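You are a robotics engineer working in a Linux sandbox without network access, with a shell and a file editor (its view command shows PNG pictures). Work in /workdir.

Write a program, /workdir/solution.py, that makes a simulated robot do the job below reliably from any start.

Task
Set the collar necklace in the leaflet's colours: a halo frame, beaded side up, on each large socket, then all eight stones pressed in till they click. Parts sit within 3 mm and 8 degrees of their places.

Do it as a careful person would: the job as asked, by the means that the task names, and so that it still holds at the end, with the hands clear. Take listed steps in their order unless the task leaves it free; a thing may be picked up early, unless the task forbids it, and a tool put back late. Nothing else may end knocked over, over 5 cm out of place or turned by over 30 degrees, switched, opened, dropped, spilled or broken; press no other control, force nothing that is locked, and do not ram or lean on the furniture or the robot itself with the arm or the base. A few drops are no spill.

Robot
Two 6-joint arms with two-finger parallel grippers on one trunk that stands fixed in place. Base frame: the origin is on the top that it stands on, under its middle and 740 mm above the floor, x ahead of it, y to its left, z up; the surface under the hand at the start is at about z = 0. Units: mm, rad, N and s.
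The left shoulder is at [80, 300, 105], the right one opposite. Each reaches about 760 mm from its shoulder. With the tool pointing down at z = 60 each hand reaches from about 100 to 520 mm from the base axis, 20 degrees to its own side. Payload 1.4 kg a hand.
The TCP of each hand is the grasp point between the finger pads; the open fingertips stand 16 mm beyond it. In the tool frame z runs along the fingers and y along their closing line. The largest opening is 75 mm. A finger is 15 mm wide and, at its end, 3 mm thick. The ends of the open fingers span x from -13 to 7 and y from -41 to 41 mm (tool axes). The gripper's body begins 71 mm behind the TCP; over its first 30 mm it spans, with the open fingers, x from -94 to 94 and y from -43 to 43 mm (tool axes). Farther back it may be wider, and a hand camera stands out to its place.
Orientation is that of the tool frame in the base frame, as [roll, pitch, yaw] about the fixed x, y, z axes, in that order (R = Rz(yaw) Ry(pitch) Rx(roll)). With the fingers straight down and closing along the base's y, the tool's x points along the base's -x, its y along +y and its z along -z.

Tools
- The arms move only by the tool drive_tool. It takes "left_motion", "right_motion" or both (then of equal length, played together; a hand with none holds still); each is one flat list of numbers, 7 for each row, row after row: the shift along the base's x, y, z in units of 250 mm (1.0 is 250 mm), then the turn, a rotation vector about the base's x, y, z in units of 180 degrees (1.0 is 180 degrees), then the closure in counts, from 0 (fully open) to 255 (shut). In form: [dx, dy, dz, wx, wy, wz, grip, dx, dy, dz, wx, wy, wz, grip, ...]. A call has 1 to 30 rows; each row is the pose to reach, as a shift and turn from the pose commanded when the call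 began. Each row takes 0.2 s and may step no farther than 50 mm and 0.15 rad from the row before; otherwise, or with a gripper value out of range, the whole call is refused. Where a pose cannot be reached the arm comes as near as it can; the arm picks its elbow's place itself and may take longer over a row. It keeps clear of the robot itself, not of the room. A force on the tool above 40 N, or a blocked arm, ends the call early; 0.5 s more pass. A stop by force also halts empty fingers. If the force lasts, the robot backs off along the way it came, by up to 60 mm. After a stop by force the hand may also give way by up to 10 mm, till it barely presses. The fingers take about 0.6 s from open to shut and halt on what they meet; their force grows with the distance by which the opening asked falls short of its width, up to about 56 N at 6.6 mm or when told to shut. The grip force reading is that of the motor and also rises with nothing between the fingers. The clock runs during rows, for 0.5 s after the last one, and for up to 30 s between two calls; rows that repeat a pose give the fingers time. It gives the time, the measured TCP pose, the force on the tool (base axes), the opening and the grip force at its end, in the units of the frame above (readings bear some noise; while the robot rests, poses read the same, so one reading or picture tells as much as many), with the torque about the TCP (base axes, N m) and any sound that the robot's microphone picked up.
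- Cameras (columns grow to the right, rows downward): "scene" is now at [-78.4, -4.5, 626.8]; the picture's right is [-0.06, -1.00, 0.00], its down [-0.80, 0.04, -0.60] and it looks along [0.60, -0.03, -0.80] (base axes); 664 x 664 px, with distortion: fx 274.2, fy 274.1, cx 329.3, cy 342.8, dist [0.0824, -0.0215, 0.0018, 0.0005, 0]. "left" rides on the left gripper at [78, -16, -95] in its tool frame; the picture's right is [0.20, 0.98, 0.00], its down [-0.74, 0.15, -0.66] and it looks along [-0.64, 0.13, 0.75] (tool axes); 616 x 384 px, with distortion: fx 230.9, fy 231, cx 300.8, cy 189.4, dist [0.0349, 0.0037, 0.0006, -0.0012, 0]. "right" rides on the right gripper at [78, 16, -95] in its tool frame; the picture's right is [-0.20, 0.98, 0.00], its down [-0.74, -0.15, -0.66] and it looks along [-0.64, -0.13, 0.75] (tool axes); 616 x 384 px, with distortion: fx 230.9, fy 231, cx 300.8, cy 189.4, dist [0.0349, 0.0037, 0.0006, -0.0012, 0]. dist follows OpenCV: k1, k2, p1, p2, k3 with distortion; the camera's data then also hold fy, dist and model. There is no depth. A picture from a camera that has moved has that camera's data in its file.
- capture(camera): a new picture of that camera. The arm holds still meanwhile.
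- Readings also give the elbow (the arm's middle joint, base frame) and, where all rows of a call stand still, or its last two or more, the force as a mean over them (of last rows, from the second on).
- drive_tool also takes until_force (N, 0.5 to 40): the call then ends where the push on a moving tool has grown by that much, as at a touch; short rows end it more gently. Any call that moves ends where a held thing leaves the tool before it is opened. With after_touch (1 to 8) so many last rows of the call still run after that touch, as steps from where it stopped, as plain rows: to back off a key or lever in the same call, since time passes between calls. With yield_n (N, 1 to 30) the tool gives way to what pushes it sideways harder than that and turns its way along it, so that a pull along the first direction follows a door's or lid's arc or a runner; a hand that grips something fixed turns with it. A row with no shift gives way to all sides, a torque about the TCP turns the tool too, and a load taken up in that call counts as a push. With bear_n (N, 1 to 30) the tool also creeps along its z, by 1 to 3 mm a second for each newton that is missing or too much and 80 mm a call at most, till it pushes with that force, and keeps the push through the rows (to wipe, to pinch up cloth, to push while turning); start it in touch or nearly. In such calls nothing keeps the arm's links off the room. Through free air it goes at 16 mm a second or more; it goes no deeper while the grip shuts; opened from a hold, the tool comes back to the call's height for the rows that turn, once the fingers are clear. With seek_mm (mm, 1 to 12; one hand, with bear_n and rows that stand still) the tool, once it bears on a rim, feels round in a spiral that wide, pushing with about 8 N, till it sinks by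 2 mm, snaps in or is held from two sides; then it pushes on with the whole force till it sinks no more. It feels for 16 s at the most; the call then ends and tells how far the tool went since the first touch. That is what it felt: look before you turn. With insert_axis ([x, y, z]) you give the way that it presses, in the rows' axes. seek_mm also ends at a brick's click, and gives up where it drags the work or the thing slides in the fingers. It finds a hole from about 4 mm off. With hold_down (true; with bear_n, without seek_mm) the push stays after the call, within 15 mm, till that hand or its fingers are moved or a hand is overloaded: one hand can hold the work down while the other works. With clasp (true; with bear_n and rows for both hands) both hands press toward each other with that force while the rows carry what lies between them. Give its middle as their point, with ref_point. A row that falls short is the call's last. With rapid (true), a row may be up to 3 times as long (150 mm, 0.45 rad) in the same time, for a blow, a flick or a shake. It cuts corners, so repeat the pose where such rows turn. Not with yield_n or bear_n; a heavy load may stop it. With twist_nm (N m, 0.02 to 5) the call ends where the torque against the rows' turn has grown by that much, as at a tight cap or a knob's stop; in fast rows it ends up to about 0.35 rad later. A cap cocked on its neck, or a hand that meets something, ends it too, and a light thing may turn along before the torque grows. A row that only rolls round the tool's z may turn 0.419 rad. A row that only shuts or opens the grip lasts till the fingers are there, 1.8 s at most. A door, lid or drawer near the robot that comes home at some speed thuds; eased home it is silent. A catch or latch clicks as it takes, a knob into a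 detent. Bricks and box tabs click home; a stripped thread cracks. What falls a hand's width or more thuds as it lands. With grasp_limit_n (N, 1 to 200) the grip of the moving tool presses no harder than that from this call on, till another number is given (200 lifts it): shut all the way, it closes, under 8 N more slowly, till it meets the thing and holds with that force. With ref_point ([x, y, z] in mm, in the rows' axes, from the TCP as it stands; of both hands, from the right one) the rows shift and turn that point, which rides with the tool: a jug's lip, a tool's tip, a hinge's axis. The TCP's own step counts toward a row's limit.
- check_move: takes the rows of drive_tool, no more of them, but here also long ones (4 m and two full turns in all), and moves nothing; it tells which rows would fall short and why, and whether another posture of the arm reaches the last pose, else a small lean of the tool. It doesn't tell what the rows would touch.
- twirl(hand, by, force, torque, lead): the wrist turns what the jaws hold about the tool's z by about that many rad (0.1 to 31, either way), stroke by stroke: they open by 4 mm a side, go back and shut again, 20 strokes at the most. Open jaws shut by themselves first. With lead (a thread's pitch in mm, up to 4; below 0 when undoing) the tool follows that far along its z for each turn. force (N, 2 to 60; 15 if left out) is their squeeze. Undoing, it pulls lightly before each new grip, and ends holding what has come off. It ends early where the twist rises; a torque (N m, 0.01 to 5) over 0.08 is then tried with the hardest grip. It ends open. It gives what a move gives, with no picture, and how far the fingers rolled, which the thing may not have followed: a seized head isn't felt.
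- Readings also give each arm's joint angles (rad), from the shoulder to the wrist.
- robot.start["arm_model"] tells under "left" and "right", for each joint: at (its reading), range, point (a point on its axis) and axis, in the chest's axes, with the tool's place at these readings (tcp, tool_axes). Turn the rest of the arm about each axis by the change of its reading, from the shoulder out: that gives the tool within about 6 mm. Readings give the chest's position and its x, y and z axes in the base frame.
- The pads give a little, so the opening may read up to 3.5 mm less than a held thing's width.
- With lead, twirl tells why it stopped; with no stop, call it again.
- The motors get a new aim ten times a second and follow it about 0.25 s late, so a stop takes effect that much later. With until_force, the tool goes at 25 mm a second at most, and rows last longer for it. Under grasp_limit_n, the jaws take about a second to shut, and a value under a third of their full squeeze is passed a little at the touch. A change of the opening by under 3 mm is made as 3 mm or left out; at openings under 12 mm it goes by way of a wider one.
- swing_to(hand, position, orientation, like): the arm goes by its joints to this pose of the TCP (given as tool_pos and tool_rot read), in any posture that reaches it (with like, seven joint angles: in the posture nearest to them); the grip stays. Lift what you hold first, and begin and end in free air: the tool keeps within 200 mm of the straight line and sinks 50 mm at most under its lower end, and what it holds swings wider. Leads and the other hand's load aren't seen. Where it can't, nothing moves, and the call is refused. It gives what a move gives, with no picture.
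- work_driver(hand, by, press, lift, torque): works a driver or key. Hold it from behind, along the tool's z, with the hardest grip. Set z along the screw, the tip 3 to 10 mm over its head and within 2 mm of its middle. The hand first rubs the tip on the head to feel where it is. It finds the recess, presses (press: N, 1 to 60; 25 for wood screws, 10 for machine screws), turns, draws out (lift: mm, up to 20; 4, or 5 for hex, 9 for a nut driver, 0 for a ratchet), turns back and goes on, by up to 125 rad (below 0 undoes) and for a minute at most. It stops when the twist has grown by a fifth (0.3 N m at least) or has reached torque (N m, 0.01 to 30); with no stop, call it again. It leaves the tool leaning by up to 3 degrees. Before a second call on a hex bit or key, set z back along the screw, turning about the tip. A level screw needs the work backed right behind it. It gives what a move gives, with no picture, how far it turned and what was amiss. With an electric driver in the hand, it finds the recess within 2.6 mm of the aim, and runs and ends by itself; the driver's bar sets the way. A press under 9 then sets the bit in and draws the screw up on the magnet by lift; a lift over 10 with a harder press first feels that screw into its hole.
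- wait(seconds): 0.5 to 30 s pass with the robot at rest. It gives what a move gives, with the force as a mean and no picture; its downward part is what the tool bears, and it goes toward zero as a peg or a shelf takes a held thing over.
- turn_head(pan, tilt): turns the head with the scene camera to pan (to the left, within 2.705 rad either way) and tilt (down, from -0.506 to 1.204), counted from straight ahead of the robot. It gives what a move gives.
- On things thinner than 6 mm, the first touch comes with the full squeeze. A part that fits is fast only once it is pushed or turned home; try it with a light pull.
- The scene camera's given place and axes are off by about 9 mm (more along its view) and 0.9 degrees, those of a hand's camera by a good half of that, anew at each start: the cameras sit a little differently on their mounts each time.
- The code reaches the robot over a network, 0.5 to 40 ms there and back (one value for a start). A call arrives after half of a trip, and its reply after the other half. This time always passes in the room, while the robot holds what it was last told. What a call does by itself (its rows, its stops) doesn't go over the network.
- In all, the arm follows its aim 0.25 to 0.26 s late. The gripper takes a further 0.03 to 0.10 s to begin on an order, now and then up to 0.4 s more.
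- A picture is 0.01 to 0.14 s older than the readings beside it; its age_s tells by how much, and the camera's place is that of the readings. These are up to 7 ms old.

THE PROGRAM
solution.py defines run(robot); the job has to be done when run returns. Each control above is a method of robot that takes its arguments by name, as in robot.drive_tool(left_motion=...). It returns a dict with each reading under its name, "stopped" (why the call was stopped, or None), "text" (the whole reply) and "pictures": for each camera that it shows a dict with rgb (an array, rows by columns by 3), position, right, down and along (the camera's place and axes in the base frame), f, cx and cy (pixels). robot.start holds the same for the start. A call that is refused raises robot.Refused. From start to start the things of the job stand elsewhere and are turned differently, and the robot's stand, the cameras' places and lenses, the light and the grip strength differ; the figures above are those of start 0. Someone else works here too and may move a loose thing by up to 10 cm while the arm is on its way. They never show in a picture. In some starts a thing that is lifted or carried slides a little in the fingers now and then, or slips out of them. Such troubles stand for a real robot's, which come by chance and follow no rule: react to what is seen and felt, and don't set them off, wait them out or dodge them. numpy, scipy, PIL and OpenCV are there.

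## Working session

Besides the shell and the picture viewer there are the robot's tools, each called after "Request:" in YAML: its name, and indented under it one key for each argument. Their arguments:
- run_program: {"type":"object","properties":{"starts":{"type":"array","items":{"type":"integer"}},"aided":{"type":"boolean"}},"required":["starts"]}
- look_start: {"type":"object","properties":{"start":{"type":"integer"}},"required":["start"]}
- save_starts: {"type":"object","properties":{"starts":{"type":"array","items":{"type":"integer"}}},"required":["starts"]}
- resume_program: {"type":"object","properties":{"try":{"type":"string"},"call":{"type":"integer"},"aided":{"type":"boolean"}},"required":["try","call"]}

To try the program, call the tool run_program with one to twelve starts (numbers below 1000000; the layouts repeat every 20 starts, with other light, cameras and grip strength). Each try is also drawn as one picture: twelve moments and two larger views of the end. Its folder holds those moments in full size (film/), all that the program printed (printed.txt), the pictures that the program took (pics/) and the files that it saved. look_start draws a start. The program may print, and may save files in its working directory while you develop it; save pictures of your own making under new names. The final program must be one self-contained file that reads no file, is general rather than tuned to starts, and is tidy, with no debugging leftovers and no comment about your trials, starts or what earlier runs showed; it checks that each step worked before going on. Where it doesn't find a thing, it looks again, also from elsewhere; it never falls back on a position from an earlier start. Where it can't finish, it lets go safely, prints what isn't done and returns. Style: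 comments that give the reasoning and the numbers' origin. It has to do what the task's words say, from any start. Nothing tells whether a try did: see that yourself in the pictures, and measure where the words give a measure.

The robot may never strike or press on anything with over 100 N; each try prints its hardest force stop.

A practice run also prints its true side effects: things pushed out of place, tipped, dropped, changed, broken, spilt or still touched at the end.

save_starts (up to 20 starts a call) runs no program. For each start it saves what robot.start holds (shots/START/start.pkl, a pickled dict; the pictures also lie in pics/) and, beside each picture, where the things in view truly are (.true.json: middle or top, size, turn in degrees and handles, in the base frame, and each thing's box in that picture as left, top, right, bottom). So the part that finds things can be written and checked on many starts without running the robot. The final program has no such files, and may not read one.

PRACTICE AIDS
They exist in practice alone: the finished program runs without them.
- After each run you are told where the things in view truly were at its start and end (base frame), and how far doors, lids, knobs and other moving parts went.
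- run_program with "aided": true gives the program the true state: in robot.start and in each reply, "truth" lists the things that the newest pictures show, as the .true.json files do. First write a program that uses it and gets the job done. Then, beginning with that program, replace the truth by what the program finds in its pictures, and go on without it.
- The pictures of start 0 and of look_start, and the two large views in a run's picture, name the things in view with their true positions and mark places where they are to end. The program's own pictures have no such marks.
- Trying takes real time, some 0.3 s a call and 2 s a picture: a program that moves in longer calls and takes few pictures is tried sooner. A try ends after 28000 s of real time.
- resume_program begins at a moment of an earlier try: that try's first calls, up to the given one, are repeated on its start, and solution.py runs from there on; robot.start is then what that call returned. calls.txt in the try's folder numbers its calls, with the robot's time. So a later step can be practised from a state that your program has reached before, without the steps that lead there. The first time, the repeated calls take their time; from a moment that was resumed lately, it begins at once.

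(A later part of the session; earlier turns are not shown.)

```bash
cd /workdir && cat src/30_arm.py src/40_locate.py
```

```text
# ---------------------------------------------------------------- the arms

JOINTS = [0, 1, 3, 4, 5, 6]          # the third of the seven readings is no joint
# Half widths of the joints' friction: a joint stays put till its order is that far ahead.
FRICTION = np.array([0.22, 0.85, 0.25, 0.2, 0.4, 0.3]) * DEG
STIFFNESS = np.array([80, 80, 80, 40, 10, 10]) * 1000.0    # N mm per rad, from pushes on the table
PLAY = 0.17 * DEG                    # half the play between a motor and its link
HELD_BACK = "the robot keeps it off itself"

# What the readings don't tell about an arm, learnt from every picture of the board.
OFFSET, BASE, SLACK, SAG, WRIST, STRAY = (slice(0, 6), slice(6, 12), slice(12, 18), slice(18, 21),
                                          slice(21, 27), slice(27, 33))
DOUBT = np.r_[np.array([3, 2, 2, 2, 2, 2]) * DEG, 12, 12, 2, [0.5 * DEG] * 3, [0.08 * DEG] * 6, [0.3 * DEG] * 3,
              0.7, 0.7, 1.5, [0.3 * DEG] * 3, [0.06 * DEG] * 6]


class Arm:
    """One arm. Its poses are those of the true tool in the board's frame."""

    def __init__(self, robot, side, board):
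        self.robot, self.side = robot, side
        start = robot.start
        model = start["arm_model"][side]
        chest = pose(np.transpose(start["chest axes"]), start["chest position"])
        self.zero = np.array(model["at"])[JOINTS]
        self.limits = np.array(model["range"])[JOINTS]
        self.axes = unit(np.array(model["axis"])[JOINTS] @ chest[:3, :3].T)
        self.pivots = apply(chest, np.array(model["point"])[JOINTS])
        self.home = chest @ pose(Rotation.from_matrix(np.transpose(model["tool_axes"])).as_matrix(), model["tcp"])
        self.forget(board)
        self.slack = np.zeros(6)
        self.q, self.grip, self.clicks = self.zero, 0, 0
        self.read(start)
        self.order = self.q.copy()       # the motors' aim, counted from the middle of their friction

        view = View(start["pictures"][side])
        self.mount = np.linalg.inv(self.chain(self.q)[0]) @ view.T
        self.body = np.r_[BODY, self.mount[:3, 3] + CAMERA_R * BALL]
        self.mount = fit_mount(view, self.opening, self.mount)

    # -- where it is

    def forget(self, board):
        """Begin to learn afresh, with the board at that pose in the base frame."""
        self.to_board = np.linalg.inv(board)
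        self.foot = apply(self.to_board, self.pivots[0]) * [1, 1, 0]
        self.state, self.spread = np.zeros(len(DOUBT)), np.diag(DOUBT ** 2)
        self.state[SLACK.start] = -PLAY

    def chain(self, q):
        """The tool's pose in the base frame by the arm model, its Jacobian and the joints' places."""
        T, axes, pivots = np.eye(4), [], []
        for axis, pivot, angle in zip(self.axes, self.pivots, q - self.zero):
            axes.append(T[:3, :3] @ axis)
            pivots.append(apply(T, pivot))
            turn = rot(axis * angle)
            T = T @ pose(turn, pivot - turn @ pivot)
        T, axes, pivots = T @ self.home, np.array(axes), np.array(pivots)
        return T, np.r_[np.cross(axes, T[:3, 3] - pivots).T, axes.T], pivots

    def true(self, q, slack=None):
        """The tool's true pose at readings q, and its derivatives by the state and by q."""
        x, slack = self.state, self.slack if slack is None else slack
        T, _, pivots = self.chain(q)
        # The hand's weight bends the three pitch joints by its lever about each.
        hand = (T[:3, 3] + pivots[5]) / 2
        lever = np.cross(hand - pivots[1:4], -UP) @ rot((q[0] - self.zero[0]) * UP) @ self.axes[1] / 300
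        T, J, _ = self.chain(q + x[OFFSET] + x[STRAY] + x[SLACK] * slack + np.r_[0, x[SAG] * lever, 0, 0])
        stand = nudge(pose(p=self.foot), x[BASE]) @ pose(p=-self.foot) @ self.to_board
        T, J = stand @ T @ nudge(np.eye(4), x[WRIST]), np.kron(np.eye(2), stand[:3, :3]) @ J
        swing = np.eye(6)
        swing[:3, 3:] = np.cross(np.eye(3), T[:3, 3] - self.foot).T
        return T, np.c_[J, swing, J * slack, J[:, 1:4] * lever, np.kron(np.eye(2), T[:3, :3]), J], J

    @property
    def tool(self):
        return self.true(self.q)[0]

    @property
    def straining(self):
        """Whether the arm pushes on something: by more than friction explains in its force, or in its lag."""
        return (self.reply[self.side + "_contact_force"][2] > 13
                or (np.abs(self.order - self.q) - FRICTION).max() > 0.8 * DEG)

    @property
    def empty(self):
        """Whether shut fingers hold nothing; the smallest part keeps them 7 mm apart."""
        return self.opening < 4.5

    def listen(self, reply):
        self.clicks += any(word in str(reply.get("heard")) for word in ("snap", "click"))
        return reply

    def read(self, reply):
        """Take in a reply's readings. The pose is read more finely than the joints, so use both."""
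        self.reply = self.listen(reply)
        self.opening = reply[self.side + "_grip_width"]
        q = np.array(reply[self.side + "_joint angles"])[JOINTS]
        T, J, _ = self.chain(q)
        told = pose(Rotation.from_euler("xyz", reply[self.side + "_tool_rot"]).as_matrix(),
                    reply[self.side + "_tool_pos"])
        weight = 1 / np.array([0.2, 0.2, 0.2, 0.001, 0.001, 0.001])
        A = J * weight[:, None]
        q = q + np.linalg.solve(A.T @ A + np.eye(6) / 0.001 ** 2, A.T @ (gap(told, T) * weight))
        moved, self.q = q - self.q, q
        self.slack = np.clip(self.slack + moved / PLAY, -1, 1)
        # The stray part of a joint's error is drawn anew as the joint moves.
        keep = np.ones(len(DOUBT))
        keep[STRAY] = 0.9 * np.exp(-np.abs(moved) / (2 * DEG))
        self.state *= keep
        self.spread = self.spread * np.outer(keep, keep) + np.diag((1 - keep ** 2) * DOUBT ** 2)

    def doubt(self):
        """Covariance of the tool's pose."""
        H = self.true(self.q)[1]
        return H @ self.spread @ H.T

    @property
    def untaught(self):
        return np.trace(self.doubt()[:3, :3]) > 6 ** 2

    def learn(self, seen, covariance):
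        """Kalman update by a picture: the tool's pose and covariance after the fit to its edges."""
        before = self.state.copy()
        for _ in range(3):
            T, H, _ = self.true(self.q)
            prior = H @ self.spread @ H.T
            gain = self.spread @ H.T @ np.linalg.inv(prior)
            self.state = before + gain @ (gap(seen, T) + H @ (self.state - before))
        self.spread = self.spread - gain @ (prior - covariance) @ gain.T
        self.spread = (self.spread + self.spread.T) / 2

    def solve(self, goal, seed=None):
        """Joint readings that put the tool at goal, or None where they lie out of range."""
        if seed is None:
            # Start from the elbow-up posture, turned towards the goal and rolled to its yaw.
            aim = np.linalg.inv(self.to_board) @ goal
            to_wrist = apply(aim, (-44, 0, -165)) - self.pivots[0]
            bearing = np.arctan2(to_wrist[1], to_wrist[0])
            yaw = np.arctan2(-aim[0, 1], aim[1, 1])
            seed = np.r_[bearing, 0.55, 1.2, 1.4, np.pi / 2, (bearing - yaw + np.pi) % (2 * np.pi) - np.pi]
        q = np.array(seed, float)
        for _ in range(25):
            T, _, J = self.true(q, np.clip(self.slack + (q - self.q) / PLAY, -1, 1))
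            step = np.linalg.lstsq(J, gap(goal, T), rcond=None)[0]
            q += step * min(1, 0.5 / max(np.abs(step).max(), 1e-9))
            if np.abs(step).max() < 3e-4:
                return q if self.room(q) > 0 else None
        return None

    def room(self, q):
        """The least way from q to a joint's limit, less what friction takes."""
        return (np.minimum(q - self.limits[:, 0], self.limits[:, 1] - q) - FRICTION - 0.7 * DEG).min()

    def clearance(self, q):
        """How far the hand truly keeps from the axes of its own foot and upper arm, which are some 40 mm thick.

        The robot's own guard goes by the readings, and these may be 25 mm off.
        """
        T, _, (_, shoulder, elbow, *_) = self.chain(q + self.state[OFFSET])
        axis = np.r_[np.linspace(shoulder * [1, 1, 0], shoulder, 6), np.linspace(shoulder, elbow, 14)]
        return norm(apply(T, self.body)[:, None] - axis).min()

    def hide(self, view, links=5, radius=68):
        """Blank the first so many links in a view. They are up to 100 mm thick, and their place is less sure."""
        T, _, pivots = self.chain(self.q + self.state[OFFSET])
        joints = np.r_[[self.foot], apply(self.to_board, np.r_[pivots[1:5], [T[:3, 3]]])]
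        for ends in list(zip(joints, joints[1:]))[:links]:
            view.blank(np.concatenate([end + radius * BALL for end in ends]))

    def capture(self):
        view = View(self.listen(self.robot.capture(camera=self.side))["pictures"][self.side])
        view.T = self.mount
        hide_hand(view, self.opening)
        view.T = self.tool @ self.mount
        return view

    # -- moving

    def rows(self, orders):
        """Joint orders as the robot takes them."""
        origin, rows, turn = self.chain(self.order)[0], [], np.zeros(3)
        for order in orders:
            twist = gap(self.chain(order)[0], origin)
            # The robot goes straight from one rotation vector to the next, so they must not flip at half a turn.
            turn = min((twist[3:], twist[3:] - 2 * np.pi * unit(twist[3:])), key=lambda w: norm(w - turn))
            rows += [*map(float, twist[:3] / 250), *map(float, turn / np.pi), self.grip]
        return {self.side + "_motion": rows}

    def held_back(self, orders):
        """Ask the robot at which of these orders, counted from 1, it would keep the arm off itself."""
        text = self.robot.check_move(**self.rows(orders)).get(f"{self.side} hand would fall short", "")
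        return [int(row) for row in re.findall(r"\d+", text.split("(")[0])]

    def send(self, orders, opening=None, **options):
        """Send rows given as joint orders; gives why the robot ended them early, if it did."""
        if opening is not None:
            self.grip = int(round(255 * (1 - opening / 75)))
        steps = [self.order]
        for order in orders:
            # A row may span 50 mm and 0.15 rad; a longer one is cut up.
            stride = gap(self.chain(order)[0], self.chain(steps[-1])[0])
            count = int(max(norm(stride[:3]) / 42, norm(stride[3:]) / 0.13)) + 1
            steps += list(np.linspace(steps[-1], order, count + 1)[1:])
        for first in range(1, len(steps), 30):
            batch = steps[first:first + 30]
            self.read(self.robot.drive_tool(**self.rows(batch), **options))
            # A row that falls short is the call's last. After that, as after a stop by force or by a
            # blocked arm, the robot counts from where the arm is.
            ended = self.reply["stopped"] or any("out of reach" in key for key in self.reply) and HELD_BACK
            self.order = self.q.copy() if ended else batch[-1]
            if ended:
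                return ended
        return None

    def ways(self, path):
        """The way in which each joint turns along a path, or has turned last."""
        way = np.sign(np.diff(np.r_[[self.q], path], axis=0).round(5)) * (np.abs(path - self.q).max(0) > 0.03 * DEG)
        for i in range(1, len(way)):
            way[i] = np.where(way[i], way[i], way[i - 1])
        return way

    def leading(self, path):
        """The orders that take the joints along path: each is ahead of its joint by the friction."""
        return list(path + self.ways(path) * FRICTION)

    def follow(self, path, opening=None):
        """Take the joints along path, and tell from the readings where the orders stand.

        A joint that moved through free air trails its order by about the friction, so no error can
        pile up, whatever a stop has done to the order. Joints land some 0.2 degrees at random, so a
        short move's lesson is taken only in part.
        """
        first, way, orders = self.q, self.ways(path)[-1], self.leading(path)
        ended = self.send(orders + orders[-1:], opening)
        short = norm(gap(self.chain(path[-1])[0], self.chain(self.q)[0])[:3])
        if ended not in (None, HELD_BACK) or short >= 15:
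            raise Trouble(f"the {self.side} hand ends {short:.0f} mm short of its goal; {ended or 'something holds it'}")
        if not ended:
            moved = np.abs(self.q - first)
            lead = np.clip(self.order - self.q, -FRICTION, FRICTION)
            lead = np.where((moved > 0.12 * DEG) & (way != 0), way * FRICTION, lead)
            self.order = self.order + np.where(moved > 2 * DEG, 0.75, 0.45) * (self.q + lead - self.order)

    def line(self, first, last, pace):
        """Joint path that takes the fingertips straight from first to last, softly at both ends."""
        here, goal = self.true(first)[0], self.true(last)[0]
        start, end = apply(here, TIP), apply(goal, TIP)
        length = max(norm(end - start) / pace, norm(gap(goal, here)[3:]) / 0.08, np.abs(last - first).max() / 0.09)
        count = int(np.ceil(length)) + (length > 1)
        path = []
        for share in np.arange(1, count) / count:
            share = 0.6 * share + 0.4 * share * share * (3 - 2 * share)
            # The joints' even way gives the turn, so the wrist never rolls through its limit.
            even = first + share * (last - first)
            T, tip = self.true(even)[0], start + share * (end - start)
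            q = self.solve(placed(T[:3, :3], tip), even)
            if q is None:
                # Round the arm's own foot: keep to the joints' way, but at the line's height.
                q = self.solve(placed(T[:3, :3], np.r_[apply(T, TIP)[:2], tip[2]]), even)
            path.append(even if q is None else q)
        return path + [last]

    def route(self, goals, pace):
        """Joint path through the poses in straight lines, at pace mm a row; None if out of reach."""
        path = [self.q]
        for goal in goals:
            near = norm(gap(goal, self.true(path[-1])[0])[3:]) < 0.3
            end = self.solve(goal, path[-1] if near else None)
            if end is None:
                return None
            path += self.line(path[-1], end, pace)
        return path[1:]

    def move(self, goal, pace=12.0):
        path = self.route([goal], pace)
        if path is None:
            raise Trouble(f"the {self.side} hand can't reach where it should go")
        self.follow(path)

    def rise(self, height, pace):
        """Lift the tool straight up. A joint at its limit is left out, and the tool turns a little instead."""
        path = self.route([shifted(self.tool, height * UP)], pace)
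        if path is None:
            free = np.minimum(self.q - self.limits[:, 0], self.limits[:, 1] - self.q) > 6 * DEG
            rows = np.r_[self.levers(TIP), 30 * self.true(self.q)[2][3:]] * free
            step = np.linalg.lstsq(rows, np.r_[height * UP, 0, 0, 0], rcond=1e-3)[0]
            path = np.linspace(self.q, self.q + step, int(height / pace) + 2)[1:]
        self.follow(path)

    def levers(self, point):
        """How a point of the tool moves with each joint (mm per rad, a column for each)."""
        T, _, J = self.true(self.q)
        return J[:3] + np.cross(J[3:].T, apply(T, point) - T[:3, 3]).T

    def trim(self, point, miss):
        """Shift a point of the tool by a few mm at most.

        Every joint that moves sticks and slips by some 0.3 degrees, so only base, shoulder and
        wrist pitch are used, and only those that have something to do. The steps add up on the
        orders till a stuck joint breaks loose. Near the arm's foot shoulder and wrist move the
        point much the same way; there the elbow stands in for the shoulder.
        """
        levers, step = self.levers(point), np.zeros(6)
        joints = [0, 1, 3] if abs(np.linalg.det(unit(levers.T[[0, 1, 3]]))) > 0.45 else [0, 2, 3]
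        step[joints] = np.linalg.solve(levers[:, joints], miss)
        step *= 0.8 * (np.abs(step) * norm(levers.T) > [0.25, 0.4, 0.25, 0.25, 0, 0])
        way = np.sign(step)
        order = self.order + step + way * np.maximum(0.5 * FRICTION - (self.order - self.q) * way, 0)
        self.send([np.clip(order, self.q - FRICTION - 1.5 * DEG, self.q + FRICTION + 1.5 * DEG)] * 2)

    def lower(self, point, depth):
        """Let the tool sink by the shoulder alone. What stops it is pushed by some 0.7 N for each mm left."""
        order, end = self.order.copy(), self.q[1] + FRICTION[1] - depth / self.levers(point)[2, 1]
        orders = [np.r_[order[0], shoulder, order[2:]] for shoulder in np.linspace(order[1], end, 5)[1:]]
        self.send(orders + orders[-1:])

    def press(self, point, forces):
        """Push straight down at a point of the tool, harder by steps, till something clicks; then ease off."""
        rest, give, clicks = self.q, -self.levers(point)[2] / STIFFNESS, self.clicks
        for force in forces:
            order = rest + force * give + [0, FRICTION[1], 0, 0, 0, 0]
            stopped = self.send([(self.order + order) / 2, order, order])
            note('press',force,self.reply.get('heard'),apply(self.tool,point),self.reply[self.side+'_contact_force'],stopped)  #dbg
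            if stopped or self.clicks > clicks:
                break
        self.relax()

    def relax(self):
        """Stop pushing on whatever the tool has met."""
        self.send([(self.order + self.q) / 2, self.q, self.q])

    def set_fingers(self, opening):
        self.send([self.order] * 4, opening, grasp_limit_n=200)

    def release(self, opening):
        """Ease the squeeze before the fingers open, or the pads may flick the part away."""
        self.send([self.order] * 4, grasp_limit_n=3)
        note('eased',self.opening,self.reply[self.side+'_gripper_force'])  #dbg
        self.send([self.order] * 5, opening)

    def touch(self):
        """Shut the fingers slowly and lightly, so as not to knock the part askew."""
        self.send([self.order] * 8, 0, grasp_limit_n=6)
        note('soft',self.opening)  #dbg

    def squeeze(self):
        self.send([self.order] * 4, 0, grasp_limit_n=200)

# ------------------------------------------------- finding board and collar

def best_match(image, valid, shape, xs, ys, half, yaws, border=0):
    """Place and yaw at which shape(points), a pattern of plus and minus, fits a plan best.

    The pattern spans half to every side; its middle keeps border cells from the plan's ends.
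    """
    pitch = xs[1] - xs[0]
    count = int(half / pitch)
    span = np.arange(-count, count + 1) * pitch
    grid = np.stack(np.broadcast_arrays(span[:, None], span[None], 0.0), -1)
    best = (-np.inf,)
    for yaw in yaws:
        pattern = shape(grid @ rot(yaw * UP)).astype(np.float32)
        score = cv2.filter2D((image * valid).astype(np.float32), -1, pattern / np.abs(pattern).sum(),
                             borderType=cv2.BORDER_CONSTANT)
        score = score[border:len(xs) - border, border:len(ys) - border]
        i, j = np.unravel_index(score.argmax(), score.shape)
        best = max(best, (score[i, j], xs[i + border], ys[j + border], yaw))
    return np.array(best[1:]), best[0]


def contrast(level, valid, width):
    """The logarithm of level over its mean round about, which takes out light and shade."""
    level, valid = np.log(level + 12), valid.astype(np.float32)
    mean = cv2.GaussianBlur(level * valid, (0, 0), width) / (cv2.GaussianBlur(valid, (0, 0), width) + 1e-3)
    return np.clip(level - mean, -0.5, 0.5)


def match_collar(view, middle, within, yaws):
    xs, ys = (c + np.arange(-within - 135, within + 135, 1.5) for c in middle[:2])
    colours, valid = view.plan(xs, ys, PLATE_Z)

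    def shape(points):
        plate = on_collar(points)
        border = on_collar(points, 7) & ~plate
        edge = plate & ~on_collar(points, -7)
        return edge / edge.sum() - border / border.sum()

    return best_match(contrast(colours[..., 0], valid, 8), valid, shape, xs, ys, 138, yaws, border=90)


def match_board(view):
    """The board's place in the base frame: a blue oblong that its table frames in warm colours."""
    xs, ys = np.arange(-50, 800, 4.0), np.arange(-750, 750, 4.0)
    colours, valid = view.plan(xs, ys, RIM_Z)
    blue = (colours[..., 2] - colours[..., 0]) / (colours[..., 2] + colours[..., 0] + 20)

    def shape(points):
        beyond = (np.abs(points[..., :2]) - BOARD_HALF).max(-1)
        return (np.abs(beyond) < 24) * -np.sign(beyond)

    return best_match(np.clip(blue, -0.15, 0.15), valid, shape, xs, ys, 320, np.arange(-30, 31, 2) * DEG)


def track(view, carrier, covariance, collar, collar_doubt, reaches, start=None):
    """Fit a view's pose and the collar's place to the edges of board and collar.

    carrier is the pose that the camera rides on and covariance that pose's; collar is (x, y, yaw)
    with its doubt. Gives both anew, the carrier's covariance, and for the board and the collar
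    how many edge points fit and how many should have been seen.
    """
    mount = np.linalg.inv(carrier) @ view.T
    information = np.zeros((9, 9))
    information[:6, :6], information[6:, 6:] = np.linalg.inv(covariance), np.diag(np.power(collar_doubt, -2.0))
    T, place = start or (carrier, collar)
    for reach in reaches:
        view.T = T @ mount
        lying = flat_pose(*place)
        loose = apply(lying, COLLAR_EDGE[0]), COLLAR_EDGE[1] @ lying[:3, :3].T
        points, tangents, channels = joined([(*loose, np.tile(RED, (len(loose[0]), 1))),
                                             BOARD_MARKS, board_sides(view.eye)])
        of_collar = np.arange(len(points)) < len(loose[0])
        offset, slope, step = view.edges(points, tangents, channels, reach)
        shown = view.sees(points)
        for centre, radius in view.hidden:
            shown &= norm(np.cross(unit(points - view.eye), centre - view.eye)) > radius
        slope = slope * shown[:, None]
        rows = np.c_[-twist_rows(points, slope, T[:3, 3]),
                     twist_rows(points, slope, lying[:3, 3])[:, [0, 1, 5]] * of_collar[:, None]]
        twist, total, rest = robust_step(rows, offset, information, np.r_[gap(carrier, T), collar - place], reach)
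        T, place = nudge(T, twist), place + twist[6:]
    view.T = T @ mount
    fits = shown & (step > 0) & (np.abs(rest) < 0.6)
    counts = [((fits & group).sum(), (shown & group).sum()) for group in (~of_collar, of_collar)]
    return T, place, np.linalg.inv(total)[:6, :6], counts


def find_board(picture):
    """From a scene picture: the board's pose in the base frame, the view in the board's frame, the collar."""
    view = View(picture)
    told = view.T
    view.T = np.linalg.inv(flat_pose(*match_board(view)[0])) @ told
    collar, _ = match_collar(view, COLLAR_ON_BOARD, 110, np.arange(-30, 31, 5) * DEG)
    covariance = np.diag(np.r_[15, 15, 15, [1.5 * DEG] * 3] ** 2)
    _, collar, _, counts = track(view, view.T, covariance, collar, (5, 5, 3 * DEG), (5, 4, 3, 2, 1.5))
    if min(fit / max(shown, 1) for fit, shown in counts) < 0.55:
        return None
    view.placed = True
    # The camera is better placed by the board than by its own data; those only say where the
    # board lies on the level table: the yaw, and the spot under the camera.
    turn = told[:3, :3] @ view.T[:3, :3].T
    yaw = np.arctan2(turn[1, 0] - turn[0, 1], turn[0, 0] + turn[1, 1])
    return flat_pose(*(told[:3, 3] - rot(yaw * UP) @ view.eye)[:2], yaw), view, collar


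def locate(arm, view, collar, collar_doubt):
    """Place a hand's view by the board and the collar, and teach the arm what was learnt.

    Gives the collar's place, or None where the collar doesn't show as it should.
    """
    carrier, covariance = arm.tool, arm.doubt()
    rough = arm.untaught
    start, reaches = None, (5, 3, 2, 1.5)
    if rough:
        # Too far off for edges: shift the arm till the collar lies where it is known to lie.
        found, _ = match_collar(view, collar, 50, collar[2] + np.arange(-9, 10, 3) * DEG)
        start = flat_pose(*collar) @ np.linalg.inv(flat_pose(*found)) @ carrier, collar
        reaches = (12, 10, 8, 6, 4, 3, 2, 1.5)
    T, place, after, counts = track(view, carrier, covariance, collar, collar_doubt, reaches, start)
    (board_fit, board_shown), (collar_fit, collar_shown) = counts
    if not rough and collar_shown > 60 and collar_fit < 0.45 * collar_shown:
        # The collar is loose and may have been moved: search for it afresh.
        view.T = carrier @ arm.mount
        found, _ = match_collar(view, collar, 110, collar[2] + np.arange(-60, 61, 4) * DEG)
        again = track(view, carrier, covariance, found, (4, 4, 4 * DEG), (8, 5, 3, 2, 1.5))
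        note('collar search',collar_fit,collar_shown,found,again[3])  #dbg
        if again[3][1][0] > max(1.3 * collar_fit, 50):
            T, place, after, counts = again
            (board_fit, board_shown), (collar_fit, collar_shown) = counts
    view.placed = board_fit + collar_fit > max(0.35 * (board_shown + collar_shown), 100 if rough else 20)
    event('locate',side=arm.side,gap=gap(T,carrier),counts=counts,place=place,placed=view.placed,T=T)  #dbg
    if view.placed:
        arm.learn(T, after)
    view.T = arm.tool @ arm.mount
    return place if view.placed and collar_fit > max(40, 0.4 * collar_shown) else None
```

```bash
cd /workdir && cat src/45_parts.py src/47_leaflet.py
```

```text
# ------------------------------------------------------- measuring the parts

@dataclass(frozen=True)
class Shape:
    """A round part. Its origin is the middle of its rim's top face."""
    name: str
    radius: float
    rim: float            # height of the rim that the fingers take
    inner: float          # radius of a stone's dome or a frame's hole
    dome: float           # height over the origin
    foot: float           # depth under the origin: a stone's stud, a frame's underside
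    stud: float           # the stud's radius
    rests: tuple          # tilts (degrees) of its axis at which it lies still on level ground

    def hull(self):
        rings = [(self.radius, 0), (self.radius, -self.rim), (0.65 * self.radius, -self.rim),
                 (self.stud, -self.foot), (0.6 * self.inner, 0.8 * self.dome), (0.2 * self.inner, self.dome)]
        return np.concatenate([r * heading(np.arange(12) * np.pi / 6) + z * UP for r, z in rings])


# A stone rests on its stud, on stud and rim, on its rim or on its dome.
FRAME = Shape("frame", 15.0, 2.4, 6.3, 0.0, 2.4, 0.0, (0,))
LARGE = Shape("large stone", 10.1, 4.7, 8.8, 4.2, 8.9, 2.1, (0, 24, 90, 171))
MINI = Shape("mini stone", 6.55, 4.7, 5.7, 2.9, 8.75, 1.4, (0, 35, 90, 171))

# The kit's colours as log(R / G) and log(B / G), which shade leaves alone.
PALETTE = {"teal": (-1.5, -0.05), "pink": (1.15, 0.7), "purple": (0.6, 1.3), "red": (1.5, 0.15),
           "white": (0.0, 0.0), "gold": (0.27, -1.0), "black": (0.0, 0.05)}
STONES = {"teal": LARGE, "pink": LARGE, "purple": LARGE, "red": MINI}


def chroma(rgb):
    level = np.log(np.maximum(rgb, 0) + 8)
    return level[..., [0, 2]] - level[..., 1:2]


def depth_of(rgb, colour):
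    """How far rgb lies from grey towards that colour; under 0 once it is 34 degrees off that hue."""
    c, hue = chroma(rgb), unit(PALETTE[colour])
    return c @ hue - 1.5 * np.abs(c @ [-hue[1], hue[0]])


def likeness(rgb, colour, full=None):
    """1 where rgb has that colour to 2/3 of its full depth, falling to 0 at a fifth of it."""
    return np.clip(depth_of(rgb, colour) / (full or norm(PALETTE[colour])) * 2.2 - 0.45, 0, 1)


def share_of(pixels, colour):
    """The share of these pixels that has the colour; 0 if there are none."""
    return likeness(pixels, colour).sum() / max(len(pixels), 1)


@dataclass(eq=False)
class Part:
    shape: Shape
    colour: str           # None while a stone lies on its face
    centre: np.ndarray
    axis: np.ndarray
    score: float = 0.0

    def moved(self, T):
        return replace(self, centre=apply(T, self.centre), axis=T[:3, :3] @ self.axis)

    @property
    def middle(self):
        """The middle of the rim, where the fingers take it."""
        return self.centre - self.shape.rim / 2 * self.axis

    @property
    def foot(self):
        return self.centre - self.shape.foot * self.axis

    @property
    def across(self):
        return np.linalg.svd(self.axis[None])[2][1:]

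    @property
    def hull(self):
        return self.centre + self.shape.hull() @ np.r_[self.across, [self.axis]]

    @property
    def top(self):
        return self.hull[:, 2].max()

    def rested(self, tilt, floor):
        """The part as it would rest on floor with that tilt."""
        axis = np.sin(tilt) * unit(self.axis * [1, 1, 0] + 1e-9) + np.cos(tilt) * UP
        part = replace(self, centre=self.middle + self.shape.rim / 2 * axis, axis=axis)
        part.centre[2] += floor - part.hull[:, 2].min()
        return part

    def __str__(self):
        return f"{self.colour or 'overturned'} {self.shape.name}"


class Patch:
    """What a view shows round a point, squarely and in mm, ready to score outlines on."""
    HALF, PITCH = 24.0, 0.3

    def __init__(self, view, middle):
        self.eye, self.range = view.eye, norm(middle - view.eye)
        self.ahead = unit(middle - view.eye)
        side = unit(np.cross(self.ahead, view.T[:3, 1]))
        self.plane = np.array([side, np.cross(self.ahead, side)])
        span = np.arange(-self.HALF, self.HALF, self.PITCH)
        uv = view.project(middle + np.stack(np.meshgrid(span, span), -1) @ self.plane)
        self.rgb = np.maximum(view.sample(uv, how=cv2.INTER_CUBIC), 0)
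        self.clear = view.sample(uv, view.clear, cv2.INTER_NEAREST).astype(np.float32)
        self.pixel = self.range / view.focal[0]          # mm
        self.maps = {}

    def soften(self, image, width):
        return cv2.GaussianBlur(image.astype(np.float32), (0, 0), max(width, 0.05) / self.PITCH)

    def tint(self, colour):
        """The share of that colour in each pixel.

        Shade and sheen take up to half of a dome's colour, so it is judged by the deepest that the
        patch's middle shows. Blur mixes evenly, so the edge lies at half of the level next to it.
        """
        middle = self.rgb[55:-55, 55:-55]
        like = likeness(self.rgb, colour, max(np.percentile(depth_of(middle, colour), 75), 0.4 * norm(PALETTE[colour])))
        own = (self.rgb * like[..., None] ** 3).sum((0, 1)) / ((like ** 3).sum() + 1e-3)
        channel = own - own.mean()
        share = self.rgb @ channel - np.abs(self.rgb @ np.cross(channel, unit([1, 1, 1])))
        share = np.maximum(share / (channel @ channel + 100), 0)
        near = cv2.getStructuringElement(cv2.MORPH_ELLIPSE, (11, 11))
        share /= np.maximum(self.soften(cv2.dilate(share, near), 0.6), 0.35)
        return np.minimum(share, 1) * self.soften(cv2.dilate(like, np.ones((9, 9))), 0.3)

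    def slopes(self, colour, blur):
        """The picture's gradient tensor, the gradient of its likeness to colour, and where it is clear."""
        if (colour, blur) not in self.maps:
            gx, gy = np.gradient(self.soften(np.log(self.rgb + 12), 0.4 * self.pixel),
                                 self.PITCH / self.pixel, axis=(1, 0))
            tensor = np.stack([gx * gx, gx * gy, gy * gy], -1).mean(2)
            # Faint and glaring edges should count alike: 4 % a pixel gives half of the full score.
            peak = self.soften(cv2.dilate(tensor[..., 0] + tensor[..., 2], np.ones((7, 7))), 0.6)
            tensor = self.soften(tensor / (peak + 0.04 ** 2)[..., None], blur)
            width = np.hypot(blur, 0.6 * self.pixel)
            like = self.soften(self.tint(colour), np.hypot(blur, 0.3 * self.pixel)) if colour else 0 * self.clear
            fall = np.gradient(-2.5 * width * like, self.PITCH, axis=(1, 0))
            self.maps[colour, blur] = tensor, np.dstack([*fall, self.clear]).astype(np.float32)
        return self.maps[colour, blur]

    def shifts(self, doubt):
        """The two likeliest shifts that show in this picture, for a place with that doubt along each axis."""
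        spread = self.plane * np.square(doubt)
        return np.linalg.solve(np.linalg.cholesky(spread @ self.plane.T), spread)

    def spot(self, points):
        """The patch's cells that show points."""
        sight = points - self.eye
        where = sight @ self.plane.T * self.range / (sight @ self.ahead)[..., None]
        return ((where + self.HALF) / self.PITCH).astype(np.float32).reshape(1, -1, 2)

    def colours(self, points):
        cells = self.spot(points)
        return cv2.remap(self.rgb, cells, None, cv2.INTER_LINEAR)[0][
            cv2.remap(self.clear, cells, None, cv2.INTER_NEAREST)[0] > 0]

    def blotch(self, point):
        """How much darker than its surroundings the darkest place within 2 mm of point is."""
        level = np.log(self.rgb.mean(2) + 12)
        dark = self.soften(level, 1.2) - self.soften(level, 0.35 * self.pixel)
        dark = cv2.dilate(dark * self.clear, cv2.getStructuringElement(cv2.MORPH_ELLIPSE, (13, 13)))
        return cv2.remap(dark, self.spot(point), None, cv2.INTER_LINEAR)[0, 0]

    def outline(self, shape, coloured, centres, axes, count=20):
        """For many poses at once: the part's rings as points, normals and visible lengths.

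        The rings are the dome's (or hole's) edge, the rim's upper and lower edge, and the stud.
        Each shows as an ellipse, drawn with y along the part's axis.
        """
        sight = centres - self.eye
        scale = self.range / (sight @ self.ahead)
        cos = -(axes * unit(sight)).sum(1)[:, None]
        sin, flat = np.sqrt(np.maximum(1 - cos ** 2, 0)), np.abs(cos)
        ey = unit((axes + cos * unit(sight)) @ self.plane.T + 1e-6)
        ex = ey[:, ::-1] * [1, -1]
        angle = (np.arange(count) + 0.5) * 2 * np.pi / count
        c, s = np.cos(angle), np.sin(angle)
        above, upper = cos > 0, s > 0
        bulge = np.hypot(shape.inner * cos, shape.dome * sin)
        rings = [(shape.inner, np.where(upper, bulge, shape.inner * flat), 0),
                 (shape.radius, shape.radius * flat, 0),
                 (shape.radius, shape.radius * flat, -shape.rim * sin),
                 (shape.stud, shape.stud, (1.5 - shape.foot) * sin)]
        x, y, nx, ny = (np.stack(np.broadcast_arrays(*column, cos), 1)[:, :-1] for column in
                        zip(*[(a * c, b * s + shift, b * c, a * s + 1e-6) for a, b, shift in rings]))
        length = np.hypot(nx, ny)

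        def within(k, a, b, shift):
            return (x[:, k] / a) ** 2 + ((y[:, k] - shift) / np.maximum(b, 1e-3)) ** 2 < 1

        # A white dome's edge runs into its bezel's, so it counts only where it stands out.
        # The rim mirrors the ground, so its far edge is faint, and it counts only clear of the near one.
        far = 0.7 * np.minimum(np.abs(ny[:, 1]) / length[:, 1] * shape.rim * sin / (2.5 * self.pixel), 1)
        seen = [above & (coloured or shape is FRAME) | upper & ~within(0, *rings[1]),
                np.where(above, ~(upper & within(1, shape.inner, bulge, 0)), upper * far),
                np.where(above, ~upper * far, 1),
                ~above | ~upper & ~within(3, *rings[2])]
        ex, ey = ex[:, None, None], ey[:, None, None]
        points = (sight @ self.plane.T)[:, None, None] + x[..., None] * ex + y[..., None] * ey
        normals = (nx[..., None] * ex + ny[..., None] * ey) / length[..., None]
        weights = length * np.stack(np.broadcast_arrays(*seen), 1) / (count * shape.radius)
        return points * scale[:, None, None, None], normals, weights

    def score(self, shape, colour, centres, axes, blur=0.0):
        """How well the edges bear out each pose: about 0.7 for each clear ring, under 0 for none."""
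        points, normals, weights = self.outline(shape, bool(colour), centres, axes)
        grid = ((points + self.HALF) / self.PITCH).astype(np.float32).reshape(len(centres), -1, 2)
        (xx, xy, yy), (gx, gy, clear) = (
            np.moveaxis(cv2.remap(image, grid, None, cv2.INTER_LINEAR).reshape(*weights.shape, 3), -1, 0)
            for image in self.slopes(colour, blur))
        nx, ny = np.moveaxis(normals, -1, 0)
        edge = xx * nx * nx + 2 * xy * nx * ny + yy * ny * ny - 0.15
        edge[:, 3] = 2 * ((xx + yy)[:, 3] - 0.2)      # a stud glints in all directions
        if colour:
            edge[:, 0] = 2 * ((gx * nx + gy * ny)[:, 0] - 0.25)
        return (edge * weights * clear).sum((1, 2))


def fit_part(part, patches, shifts, turns=(), ground=None, rounds=12):
    """Refine a part's pose on the patches by drawing ever closer samples round the best ones.

    shifts (mm) and turns (rotation vectors) are the ways in which the pose may be off, each as long
    as its doubt. Given the ground, the part has to rest on it.
    """
    rng = np.random.default_rng(0)
    colour = part.colour if part.colour in STONES else None
    weights = np.array([patch.pixel for patch in patches]) ** -1.0
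    weights /= weights.sum()
    ways = np.array([(*shift, 0, 0, 0) for shift in shifts] + [(0, 0, 0, *turn) for turn in turns])
    mean, root = np.zeros(len(ways)), np.eye(len(ways))
    hull = part.hull - part.centre

    def judge(samples, blur):
        twists = samples @ ways
        turned = Rotation.from_rotvec(twists[:, 3:]).as_matrix()
        axes = turned @ part.axis
        # Turn about the part's middle, whose place the pictures tell best.
        centres = part.centre + twists[:, :3] + (axes - part.axis) * part.shape.rim / 3
        score = sum(w * patch.score(part.shape, colour, centres, axes, blur) for w, patch in zip(weights, patches))
        if ground:
            points = centres[:, None] + hull @ turned.transpose(0, 2, 1)
            sunk = (ground.support(points) - points[..., 2]).max(1)
            afloat = (points[..., 2] - ground.height(points, 1)).min(1)
            score -= 0.06 * np.clip(np.maximum(sunk, afloat) - 0.5, 0, 3)
        return score, centres, axes

    for _ in range(rounds):
        draws = rng.normal(size=(12 * len(ways), len(ways))) @ root.T
        samples = mean + np.r_[draws, -draws]
        blur = 0.9 if norm((root.T @ ways[:, :3]).ravel()) > 2.2 else 0.0
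        score = judge(samples, blur)[0] - 0.003 * (samples ** 2).sum(1)
        best = samples[np.argsort(-score)[:3 * len(ways) + 1]]
        # The spread is taken about the old mean, so that it stays wide while the mean still moves.
        root = np.linalg.cholesky(0.7 * (best - mean).T @ (best - mean) / len(best) + 0.1 * root @ root.T)
        mean = best[:2 * len(ways)].mean(0)
    score, centres, axes = judge(mean[None], 0.0)
    return Part(part.shape, part.colour, centres[0], axes[0], score[0])


def ring_points(part, radii, z=0.0):
    circle = heading(np.arange(24) * np.pi / 12)[:, :2] @ part.across
    return np.concatenate([part.centre + z * part.axis + r * circle for r in radii])


def best_views(views, point, count=4):
    """The nearest views that show point and a good part of its surroundings."""
    around = point + np.r_[[np.zeros(3)], 7 * heading(np.arange(6.0))]
    shown = [v for v in views if v.placed and v.sees(around).sum() >= 6]
    shown.sort(key=lambda v: norm(v.eye - point))
    return [v for v in shown[:count] if norm(v.eye - point) < 1.8 * norm(shown[0].eye - point)]


def on_post(part):
    return part.shape is FRAME and norm(POSTS - part.centre[:2]).min() < 3


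def recognise_frame(views, point, ground):
    """The frame near point, if there is one. Gold and black both lack the blue of all that they lie on."""
    views = best_views(views, point)
    if not views:
        return None
    patches = [Patch(v, point) for v in views]
    frame = fit_part(Part(FRAME, "black", point, UP), patches, np.diag([2, 2, 1.5]), 0.15 * LEVEL, ground)
    # What a level frame rests on tells its height better than the pictures.
    floor = POST_SEAT if on_post(frame) else ground.support(frame.hull).max()
    if on_post(frame) or tilt_of(frame.axis) < 9 * DEG and abs(frame.foot[2] - floor) < 1.8:
        frame = fit_part(frame.rested(0, floor), patches, LEVEL, rounds=7)
    ring, outside = ([p.colours(ring_points(frame, radii)) for p in patches] for radii in ((9, 11, 13), (18, 19)))
    pairs = [(a, b) for a, b in zip(ring, outside) if min(len(a), len(b)) > 20]
    if not pairs:
        return None
    lack = np.median([np.log((np.median(b[:, 2]) + 8) / (np.median(a[:, 2]) + 8)) for a, b in pairs])
    hue = np.median([np.median(chroma(a), 0) for a, _ in pairs], 0)
    frame.colour = min(("gold", "black"), key=lambda name: norm(hue - PALETTE[name]))
    note('frame?',frame.centre,frame.score,lack,hue)  #dbg
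    # Glinting gold may have as much blue as the dark mat, but nothing else comes near its hue.
    off = norm(hue - PALETTE[frame.colour])
    return frame if frame.score > 0.12 and off < 0.6 and (lack > 0.15 or frame.colour == "gold" and off < 0.3) else None


def recognise_stone(views, point, ground):
    """The stone that explains the pictures near point best, in any attitude; its score tells how well."""
    views = best_views(views, point)
    if not views:
        return None
    patches = [Patch(v, point) for v in views]
    circle = heading(np.arange(12) * np.pi / 6)
    near = np.concatenate([p.colours(point + r * circle) for p in patches for r in (1.5, 3, 4.5, 6)])
    wide = np.concatenate([p.colours(point + r * circle[:, :2] @ p.plane) for p in patches for r in range(1, 10)])
    colour = max(STONES, key=lambda name: share_of(near, name) + share_of(wide, name))
    coloured, pale = [(STONES[colour], colour)], [(MINI, "white"), (LARGE, None)]
    # From behind, a stone on its rim shows no more than a sliver of its colour.
    guesses = ([coloured] if share_of(near, colour) > 0.12 else
               [coloured, pale] if share_of(wide, colour) > 0.01 else [pale])
    return max((fit_stone(patches, point, ground, kinds, colour) for kinds in guesses), key=lambda stone: stone.score)


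def fit_stone(patches, point, ground, kinds, colour):
    """The best fit near point among kinds, which are pairs of shape and colour; colour is the likeliest one."""

    def checked(stone):
        """Lower the score for what outlines don't tell.

        Dome and back look much alike. But a white dome is smooth (blotches under 5 %), whereas a
        back has no colour, and its stud makes a blotch of 10 % and more.
        """
        faults = []
        for patch in patches:
            if patch.ahead @ stone.axis < -0.5 and stone.colour == "white":
                faults.append(3 * (patch.blotch(stone.centre + 1.5 * stone.axis) - 0.05))
            elif patch.ahead @ stone.axis > 0.6:
                back = patch.colours(ring_points(stone, (3.5, 4.5), -stone.shape.rim))
                faults.append(max(8 * (0.09 - patch.blotch(stone.foot + 2.5 * stone.axis)), share_of(back, colour)))
        stone.score -= max(np.mean(faults or [0]), 0) + 0.3 * (stone.colour is None and stone.axis[2] > 0)
        return stone

    def best(stones, count=1):
        return sorted(stones, key=lambda stone: -stone.score)[:count]

    fits = []
    for shape, name in kinds:
        for tilt, count in ((0, 1), (45, 6), (95, 8), (180, 1))[0 if name else 2:]:
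            axes = [rot(heading(a) * tilt * DEG) @ UP for a in np.arange(count) * 2 * np.pi / count]
            guesses = [Part(shape, name, point + 2 * axis, axis) for axis in axes]
            guesses = [fit_part(g, patches, 2.2 * np.eye(3), 0.3 * g.across, ground, 4) for g in guesses]
            fits += [checked(fit_part(g, patches, np.eye(3), 0.2 * g.across, ground, 9))
                     for g in best(guesses, 2 if name else 1)]
    # On level ground the way in which a stone can rest tells its height and tilt better than the pictures.
    rests = []
    for free in best(fits, 3):
        for floor in set(ground.support(free.middle + 1.5 * heading(np.arange(6.0)))):
            for tilt in free.shape.rests:
                if abs(tilt * DEG - tilt_of(free.axis)) < 25 * DEG:
                    stone = checked(fit_part(free.rested(tilt * DEG, floor), patches, LEVEL,
                                             [(0.3 if tilt < 120 else 1.5) * UP], ground, 8))
                    hull = stone.hull
                    if tilt == 0 or (ground.height(hull, 1) < np.maximum(hull[:, 2] - 1, floor + 0.1)).all():
                        rests.append(replace(stone, score=stone.score * (1.1 if 0 < tilt < 60 else 1.25)))

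    def likelihood(stone):
        """The score, less a fifth for a slight tilt with nothing to lean on."""
        hull = stone.hull
        free = (ground.height(hull, 2) <= np.maximum(hull[:, 2] - 2, ground.support(hull).min())).all()
        return stone.score * (0.8 if free and stone in fits and stone.axis[2] > 0.5 else 1)

    stone = max(fits + rests, key=likelihood)
    if stone.colour not in STONES:
        # A white dome and a stone's silver back are grey and light, unlike the mat, the table and the robot.
        disc = np.concatenate([r * heading(np.arange(12) * np.pi / 6)[:, :2] for r in (1.5, 2.7, 3.5)])
        body = np.concatenate([p.colours(stone.centre - stone.axis + disc @ p.plane) for p in patches])
        pale = ((norm(chroma(body)) < 0.3) & (body.mean(1) > 50)).sum() / max(len(body), 1)
        note('pale',pale,len(body))  #dbg
        stone.score -= max((0.85 if stone.colour and stone.axis[2] > -0.3 else 0.7) - pale, 0)
    if stone.colour == "white" and stone.axis[2] < -0.3:
        stone.colour = None
    return stone


def hints(views, ground, low, high):
    """Places between the corners low and high that may hold a frame or a stone, likeliest first.

    The views are laid over each other at the parts' heights. A frame shows as a ring without blue,
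    a stone by its colour, by edges where the board and the collar have none, or as a small pale spot.
    """
    xs, ys = (np.arange(a - 20, b + 20, 1.5) for a, b in zip(low, high))
    grid = np.stack(np.broadcast_arrays(xs[:, None], ys[None], 0.0), -1)
    layers = np.array([3.0, 8.0, 12.0, 16.5, 20.5])
    total, weights = np.zeros((len(layers), *grid.shape[:2], 2)), np.zeros((len(layers), *grid.shape[:2], 1))
    known = ground.edges()
    for view in views:
        if not view.placed:
            continue
        level = np.log(view.rgb + 12)
        slope = np.array(np.gradient(cv2.GaussianBlur(level, (0, 0), 0.7), axis=(0, 1)))
        energy = (slope ** 2).sum(0).mean(2)
        energy /= energy + 0.05 ** 2
        plain = view.clear.copy()
        uv = np.round(view.project(known)).astype(int)
        uv = uv[((uv >= 0) & (uv < plain.shape[::-1])).all(1)]
        plain[uv[:, 1], uv[:, 0]] = 0
        colour = np.max([likeness(view.rgb, name) for name in STONES], 0)
        marks = np.dstack([energy * cv2.erode(plain, np.ones((5, 5), np.uint8)) + colour,
                           level[..., 2], view.clear]).astype(np.float32)
        for k, z in enumerate(layers):
            seen = view.sample(view.project(grid + z * UP), marks)
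            weight = (seen[..., 2:] > 0.99) * (150 / norm(grid + z * UP - view.eye))[..., None] ** 4
            total[k] += weight * seen[..., :2]
            weights[k] += weight
    fused, floor = total / (weights + 1e-9), ground.support(grid)
    radius = norm(np.mgrid[-14:15, -14:15].T) * 1.5
    bare = cv2.erode(np.isin(ground.height(grid), (0, BOARD_Z, RIM_Z)).astype(np.uint8), np.ones((5, 5)))

    def mean(image, inner, outer):
        kernel = (radius >= inner) & (radius < outer)
        return cv2.filter2D(image, -1, kernel / kernel.sum())

    def spots(blue, seen):
        """How much bluer than round about a place is, away from the collar and the board's white rings."""
        rest = cv2.morphologyEx(np.where(seen, blue, 9), cv2.MORPH_OPEN, (radius < 10).astype(np.uint8))
        return mean(np.clip(blue - rest, 0, 0.9) * seen * bare, 0, 5)

    def peaks(responses, height, least):
        layer = np.abs(layers[:, None, None] - floor - height).argmin(0)
        response = np.take_along_axis(np.array(responses), layer[None], 0)[0] * ground.open(grid)
        cells = np.argwhere((response == cv2.dilate(response, np.ones((9, 9)))) & (response > least))
        found = [(response[i, j], np.array([xs[i], ys[j], floor[i, j] + height])) for i, j in cells]
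        return sorted((pair for pair in found if (pair[1][:2] >= low).all() and (pair[1][:2] <= high).all()),
                      key=lambda pair: -pair[0])

    return (peaks([(mean(f[..., 1], 17, 21) - mean(f[..., 1], 8, 14)) * (cv2.erode(w[..., 0], np.ones((29, 29))) > 0)
                   for f, w in zip(fused, weights)], 2.5, 0.15),
            peaks([mean(f[..., 0], 0, 7.5) - 0.5 * mean(f[..., 0], 13, 18) + 0.7 * spots(f[..., 1], w[..., 0] > 0)
                   for f, w in zip(fused, weights)], 7.0, 0.06))


# ------------------------------------------------------- reading the leaflet

LEAFLET = pose(rot([0, LEAFLET_LEAN - np.pi / 2, 0]), (LEAFLET_X, 0, 0))     # its x runs up the page
PANEL = np.array([70.0, -135.0, 0.0])       # the last panel, "from above", is at the lower right


def read_leaflet(view):
    """How badly each colour fits each of the five frames and the eight stones; None if they don't show."""
    pitch = 0.75
    xs, ys = (c + np.arange(-110, 110, pitch) for c in PANEL[:2])
    page = np.stack(np.broadcast_arrays(xs[:, None], ys[None], 0.0), -1)
    uv = view.project(apply(LEAFLET, page))
    rgb, valid = view.sample(uv), view.sample(uv, view.clear, cv2.INTER_NEAREST) > 0
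    ink = -contrast(rgb[..., 1], valid, 14)

    def match(scale):
        def shape(points):
            plate = on_collar(points / scale)
            border = on_collar(points / scale, 9) & ~plate
            return plate / plate.sum() - border / border.sum()

        return (*best_match(ink, valid, shape, xs, ys, 140 * scale, [0.0], border=60), scale)

    place, fit, scale = max(map(match, np.arange(0.48, 0.63, 0.01)), key=lambda m: m[1])

    def hue(points):
        points = apply(LEAFLET @ flat_pose(*place), points * [scale, scale, 0])
        if view.sees(points).mean() < 0.8:
            return np.full(2, np.nan)
        return chroma(np.median(view.sample(view.project(points)), 0))

    def circles(centre, radii):
        return centre + np.concatenate([r * heading(np.arange(20) * np.pi / 10) for r in radii])

    # The grey band beside each socket gives the light's colour there; the paper may be blown out.
    light = np.array([hue(-(NECK_R + 4) * heading(a + np.r_[-16:-9, 10:17] * DEG)) for a in np.r_[LARGE_AT, MINI_AT]])
    domes = [hue(circles(socket, (1, 2.5) if k >= 5 else (2, 5))) for k, socket in enumerate(SOCKETS)] - light
    rings = [hue(circles(socket, (12, 13, 14))) for socket in SOCKETS[:5]] - light[:5]
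    # Blur gives a ring a tenth of its stone's colour. Apart from that, the printed gold lacks
    # 13 to 35 % of blue and the black under 9 %. The printed stones are 30 % paler than the parts.
    lack = (0.1 * domes[:5] - rings)[:, 1]
    note('leaflet',place,fit,scale,domes.ravel(),lack)  #dbg
    if fit < 0.12 or np.isnan(domes).any() or np.isnan(rings).any():
        return None
    sizes = [[name for name in STONES if STONES[name] is LARGE]] * 5 + [["red", "white"]] * 3
    return ([{"gold": 2 * (0.1 - value), "black": 2 * (value - 0.1)} for value in lack]
            + [{name: norm(dome - 0.7 * np.array(PALETTE[name])) for name in names} for dome, names in zip(domes, sizes)])
```

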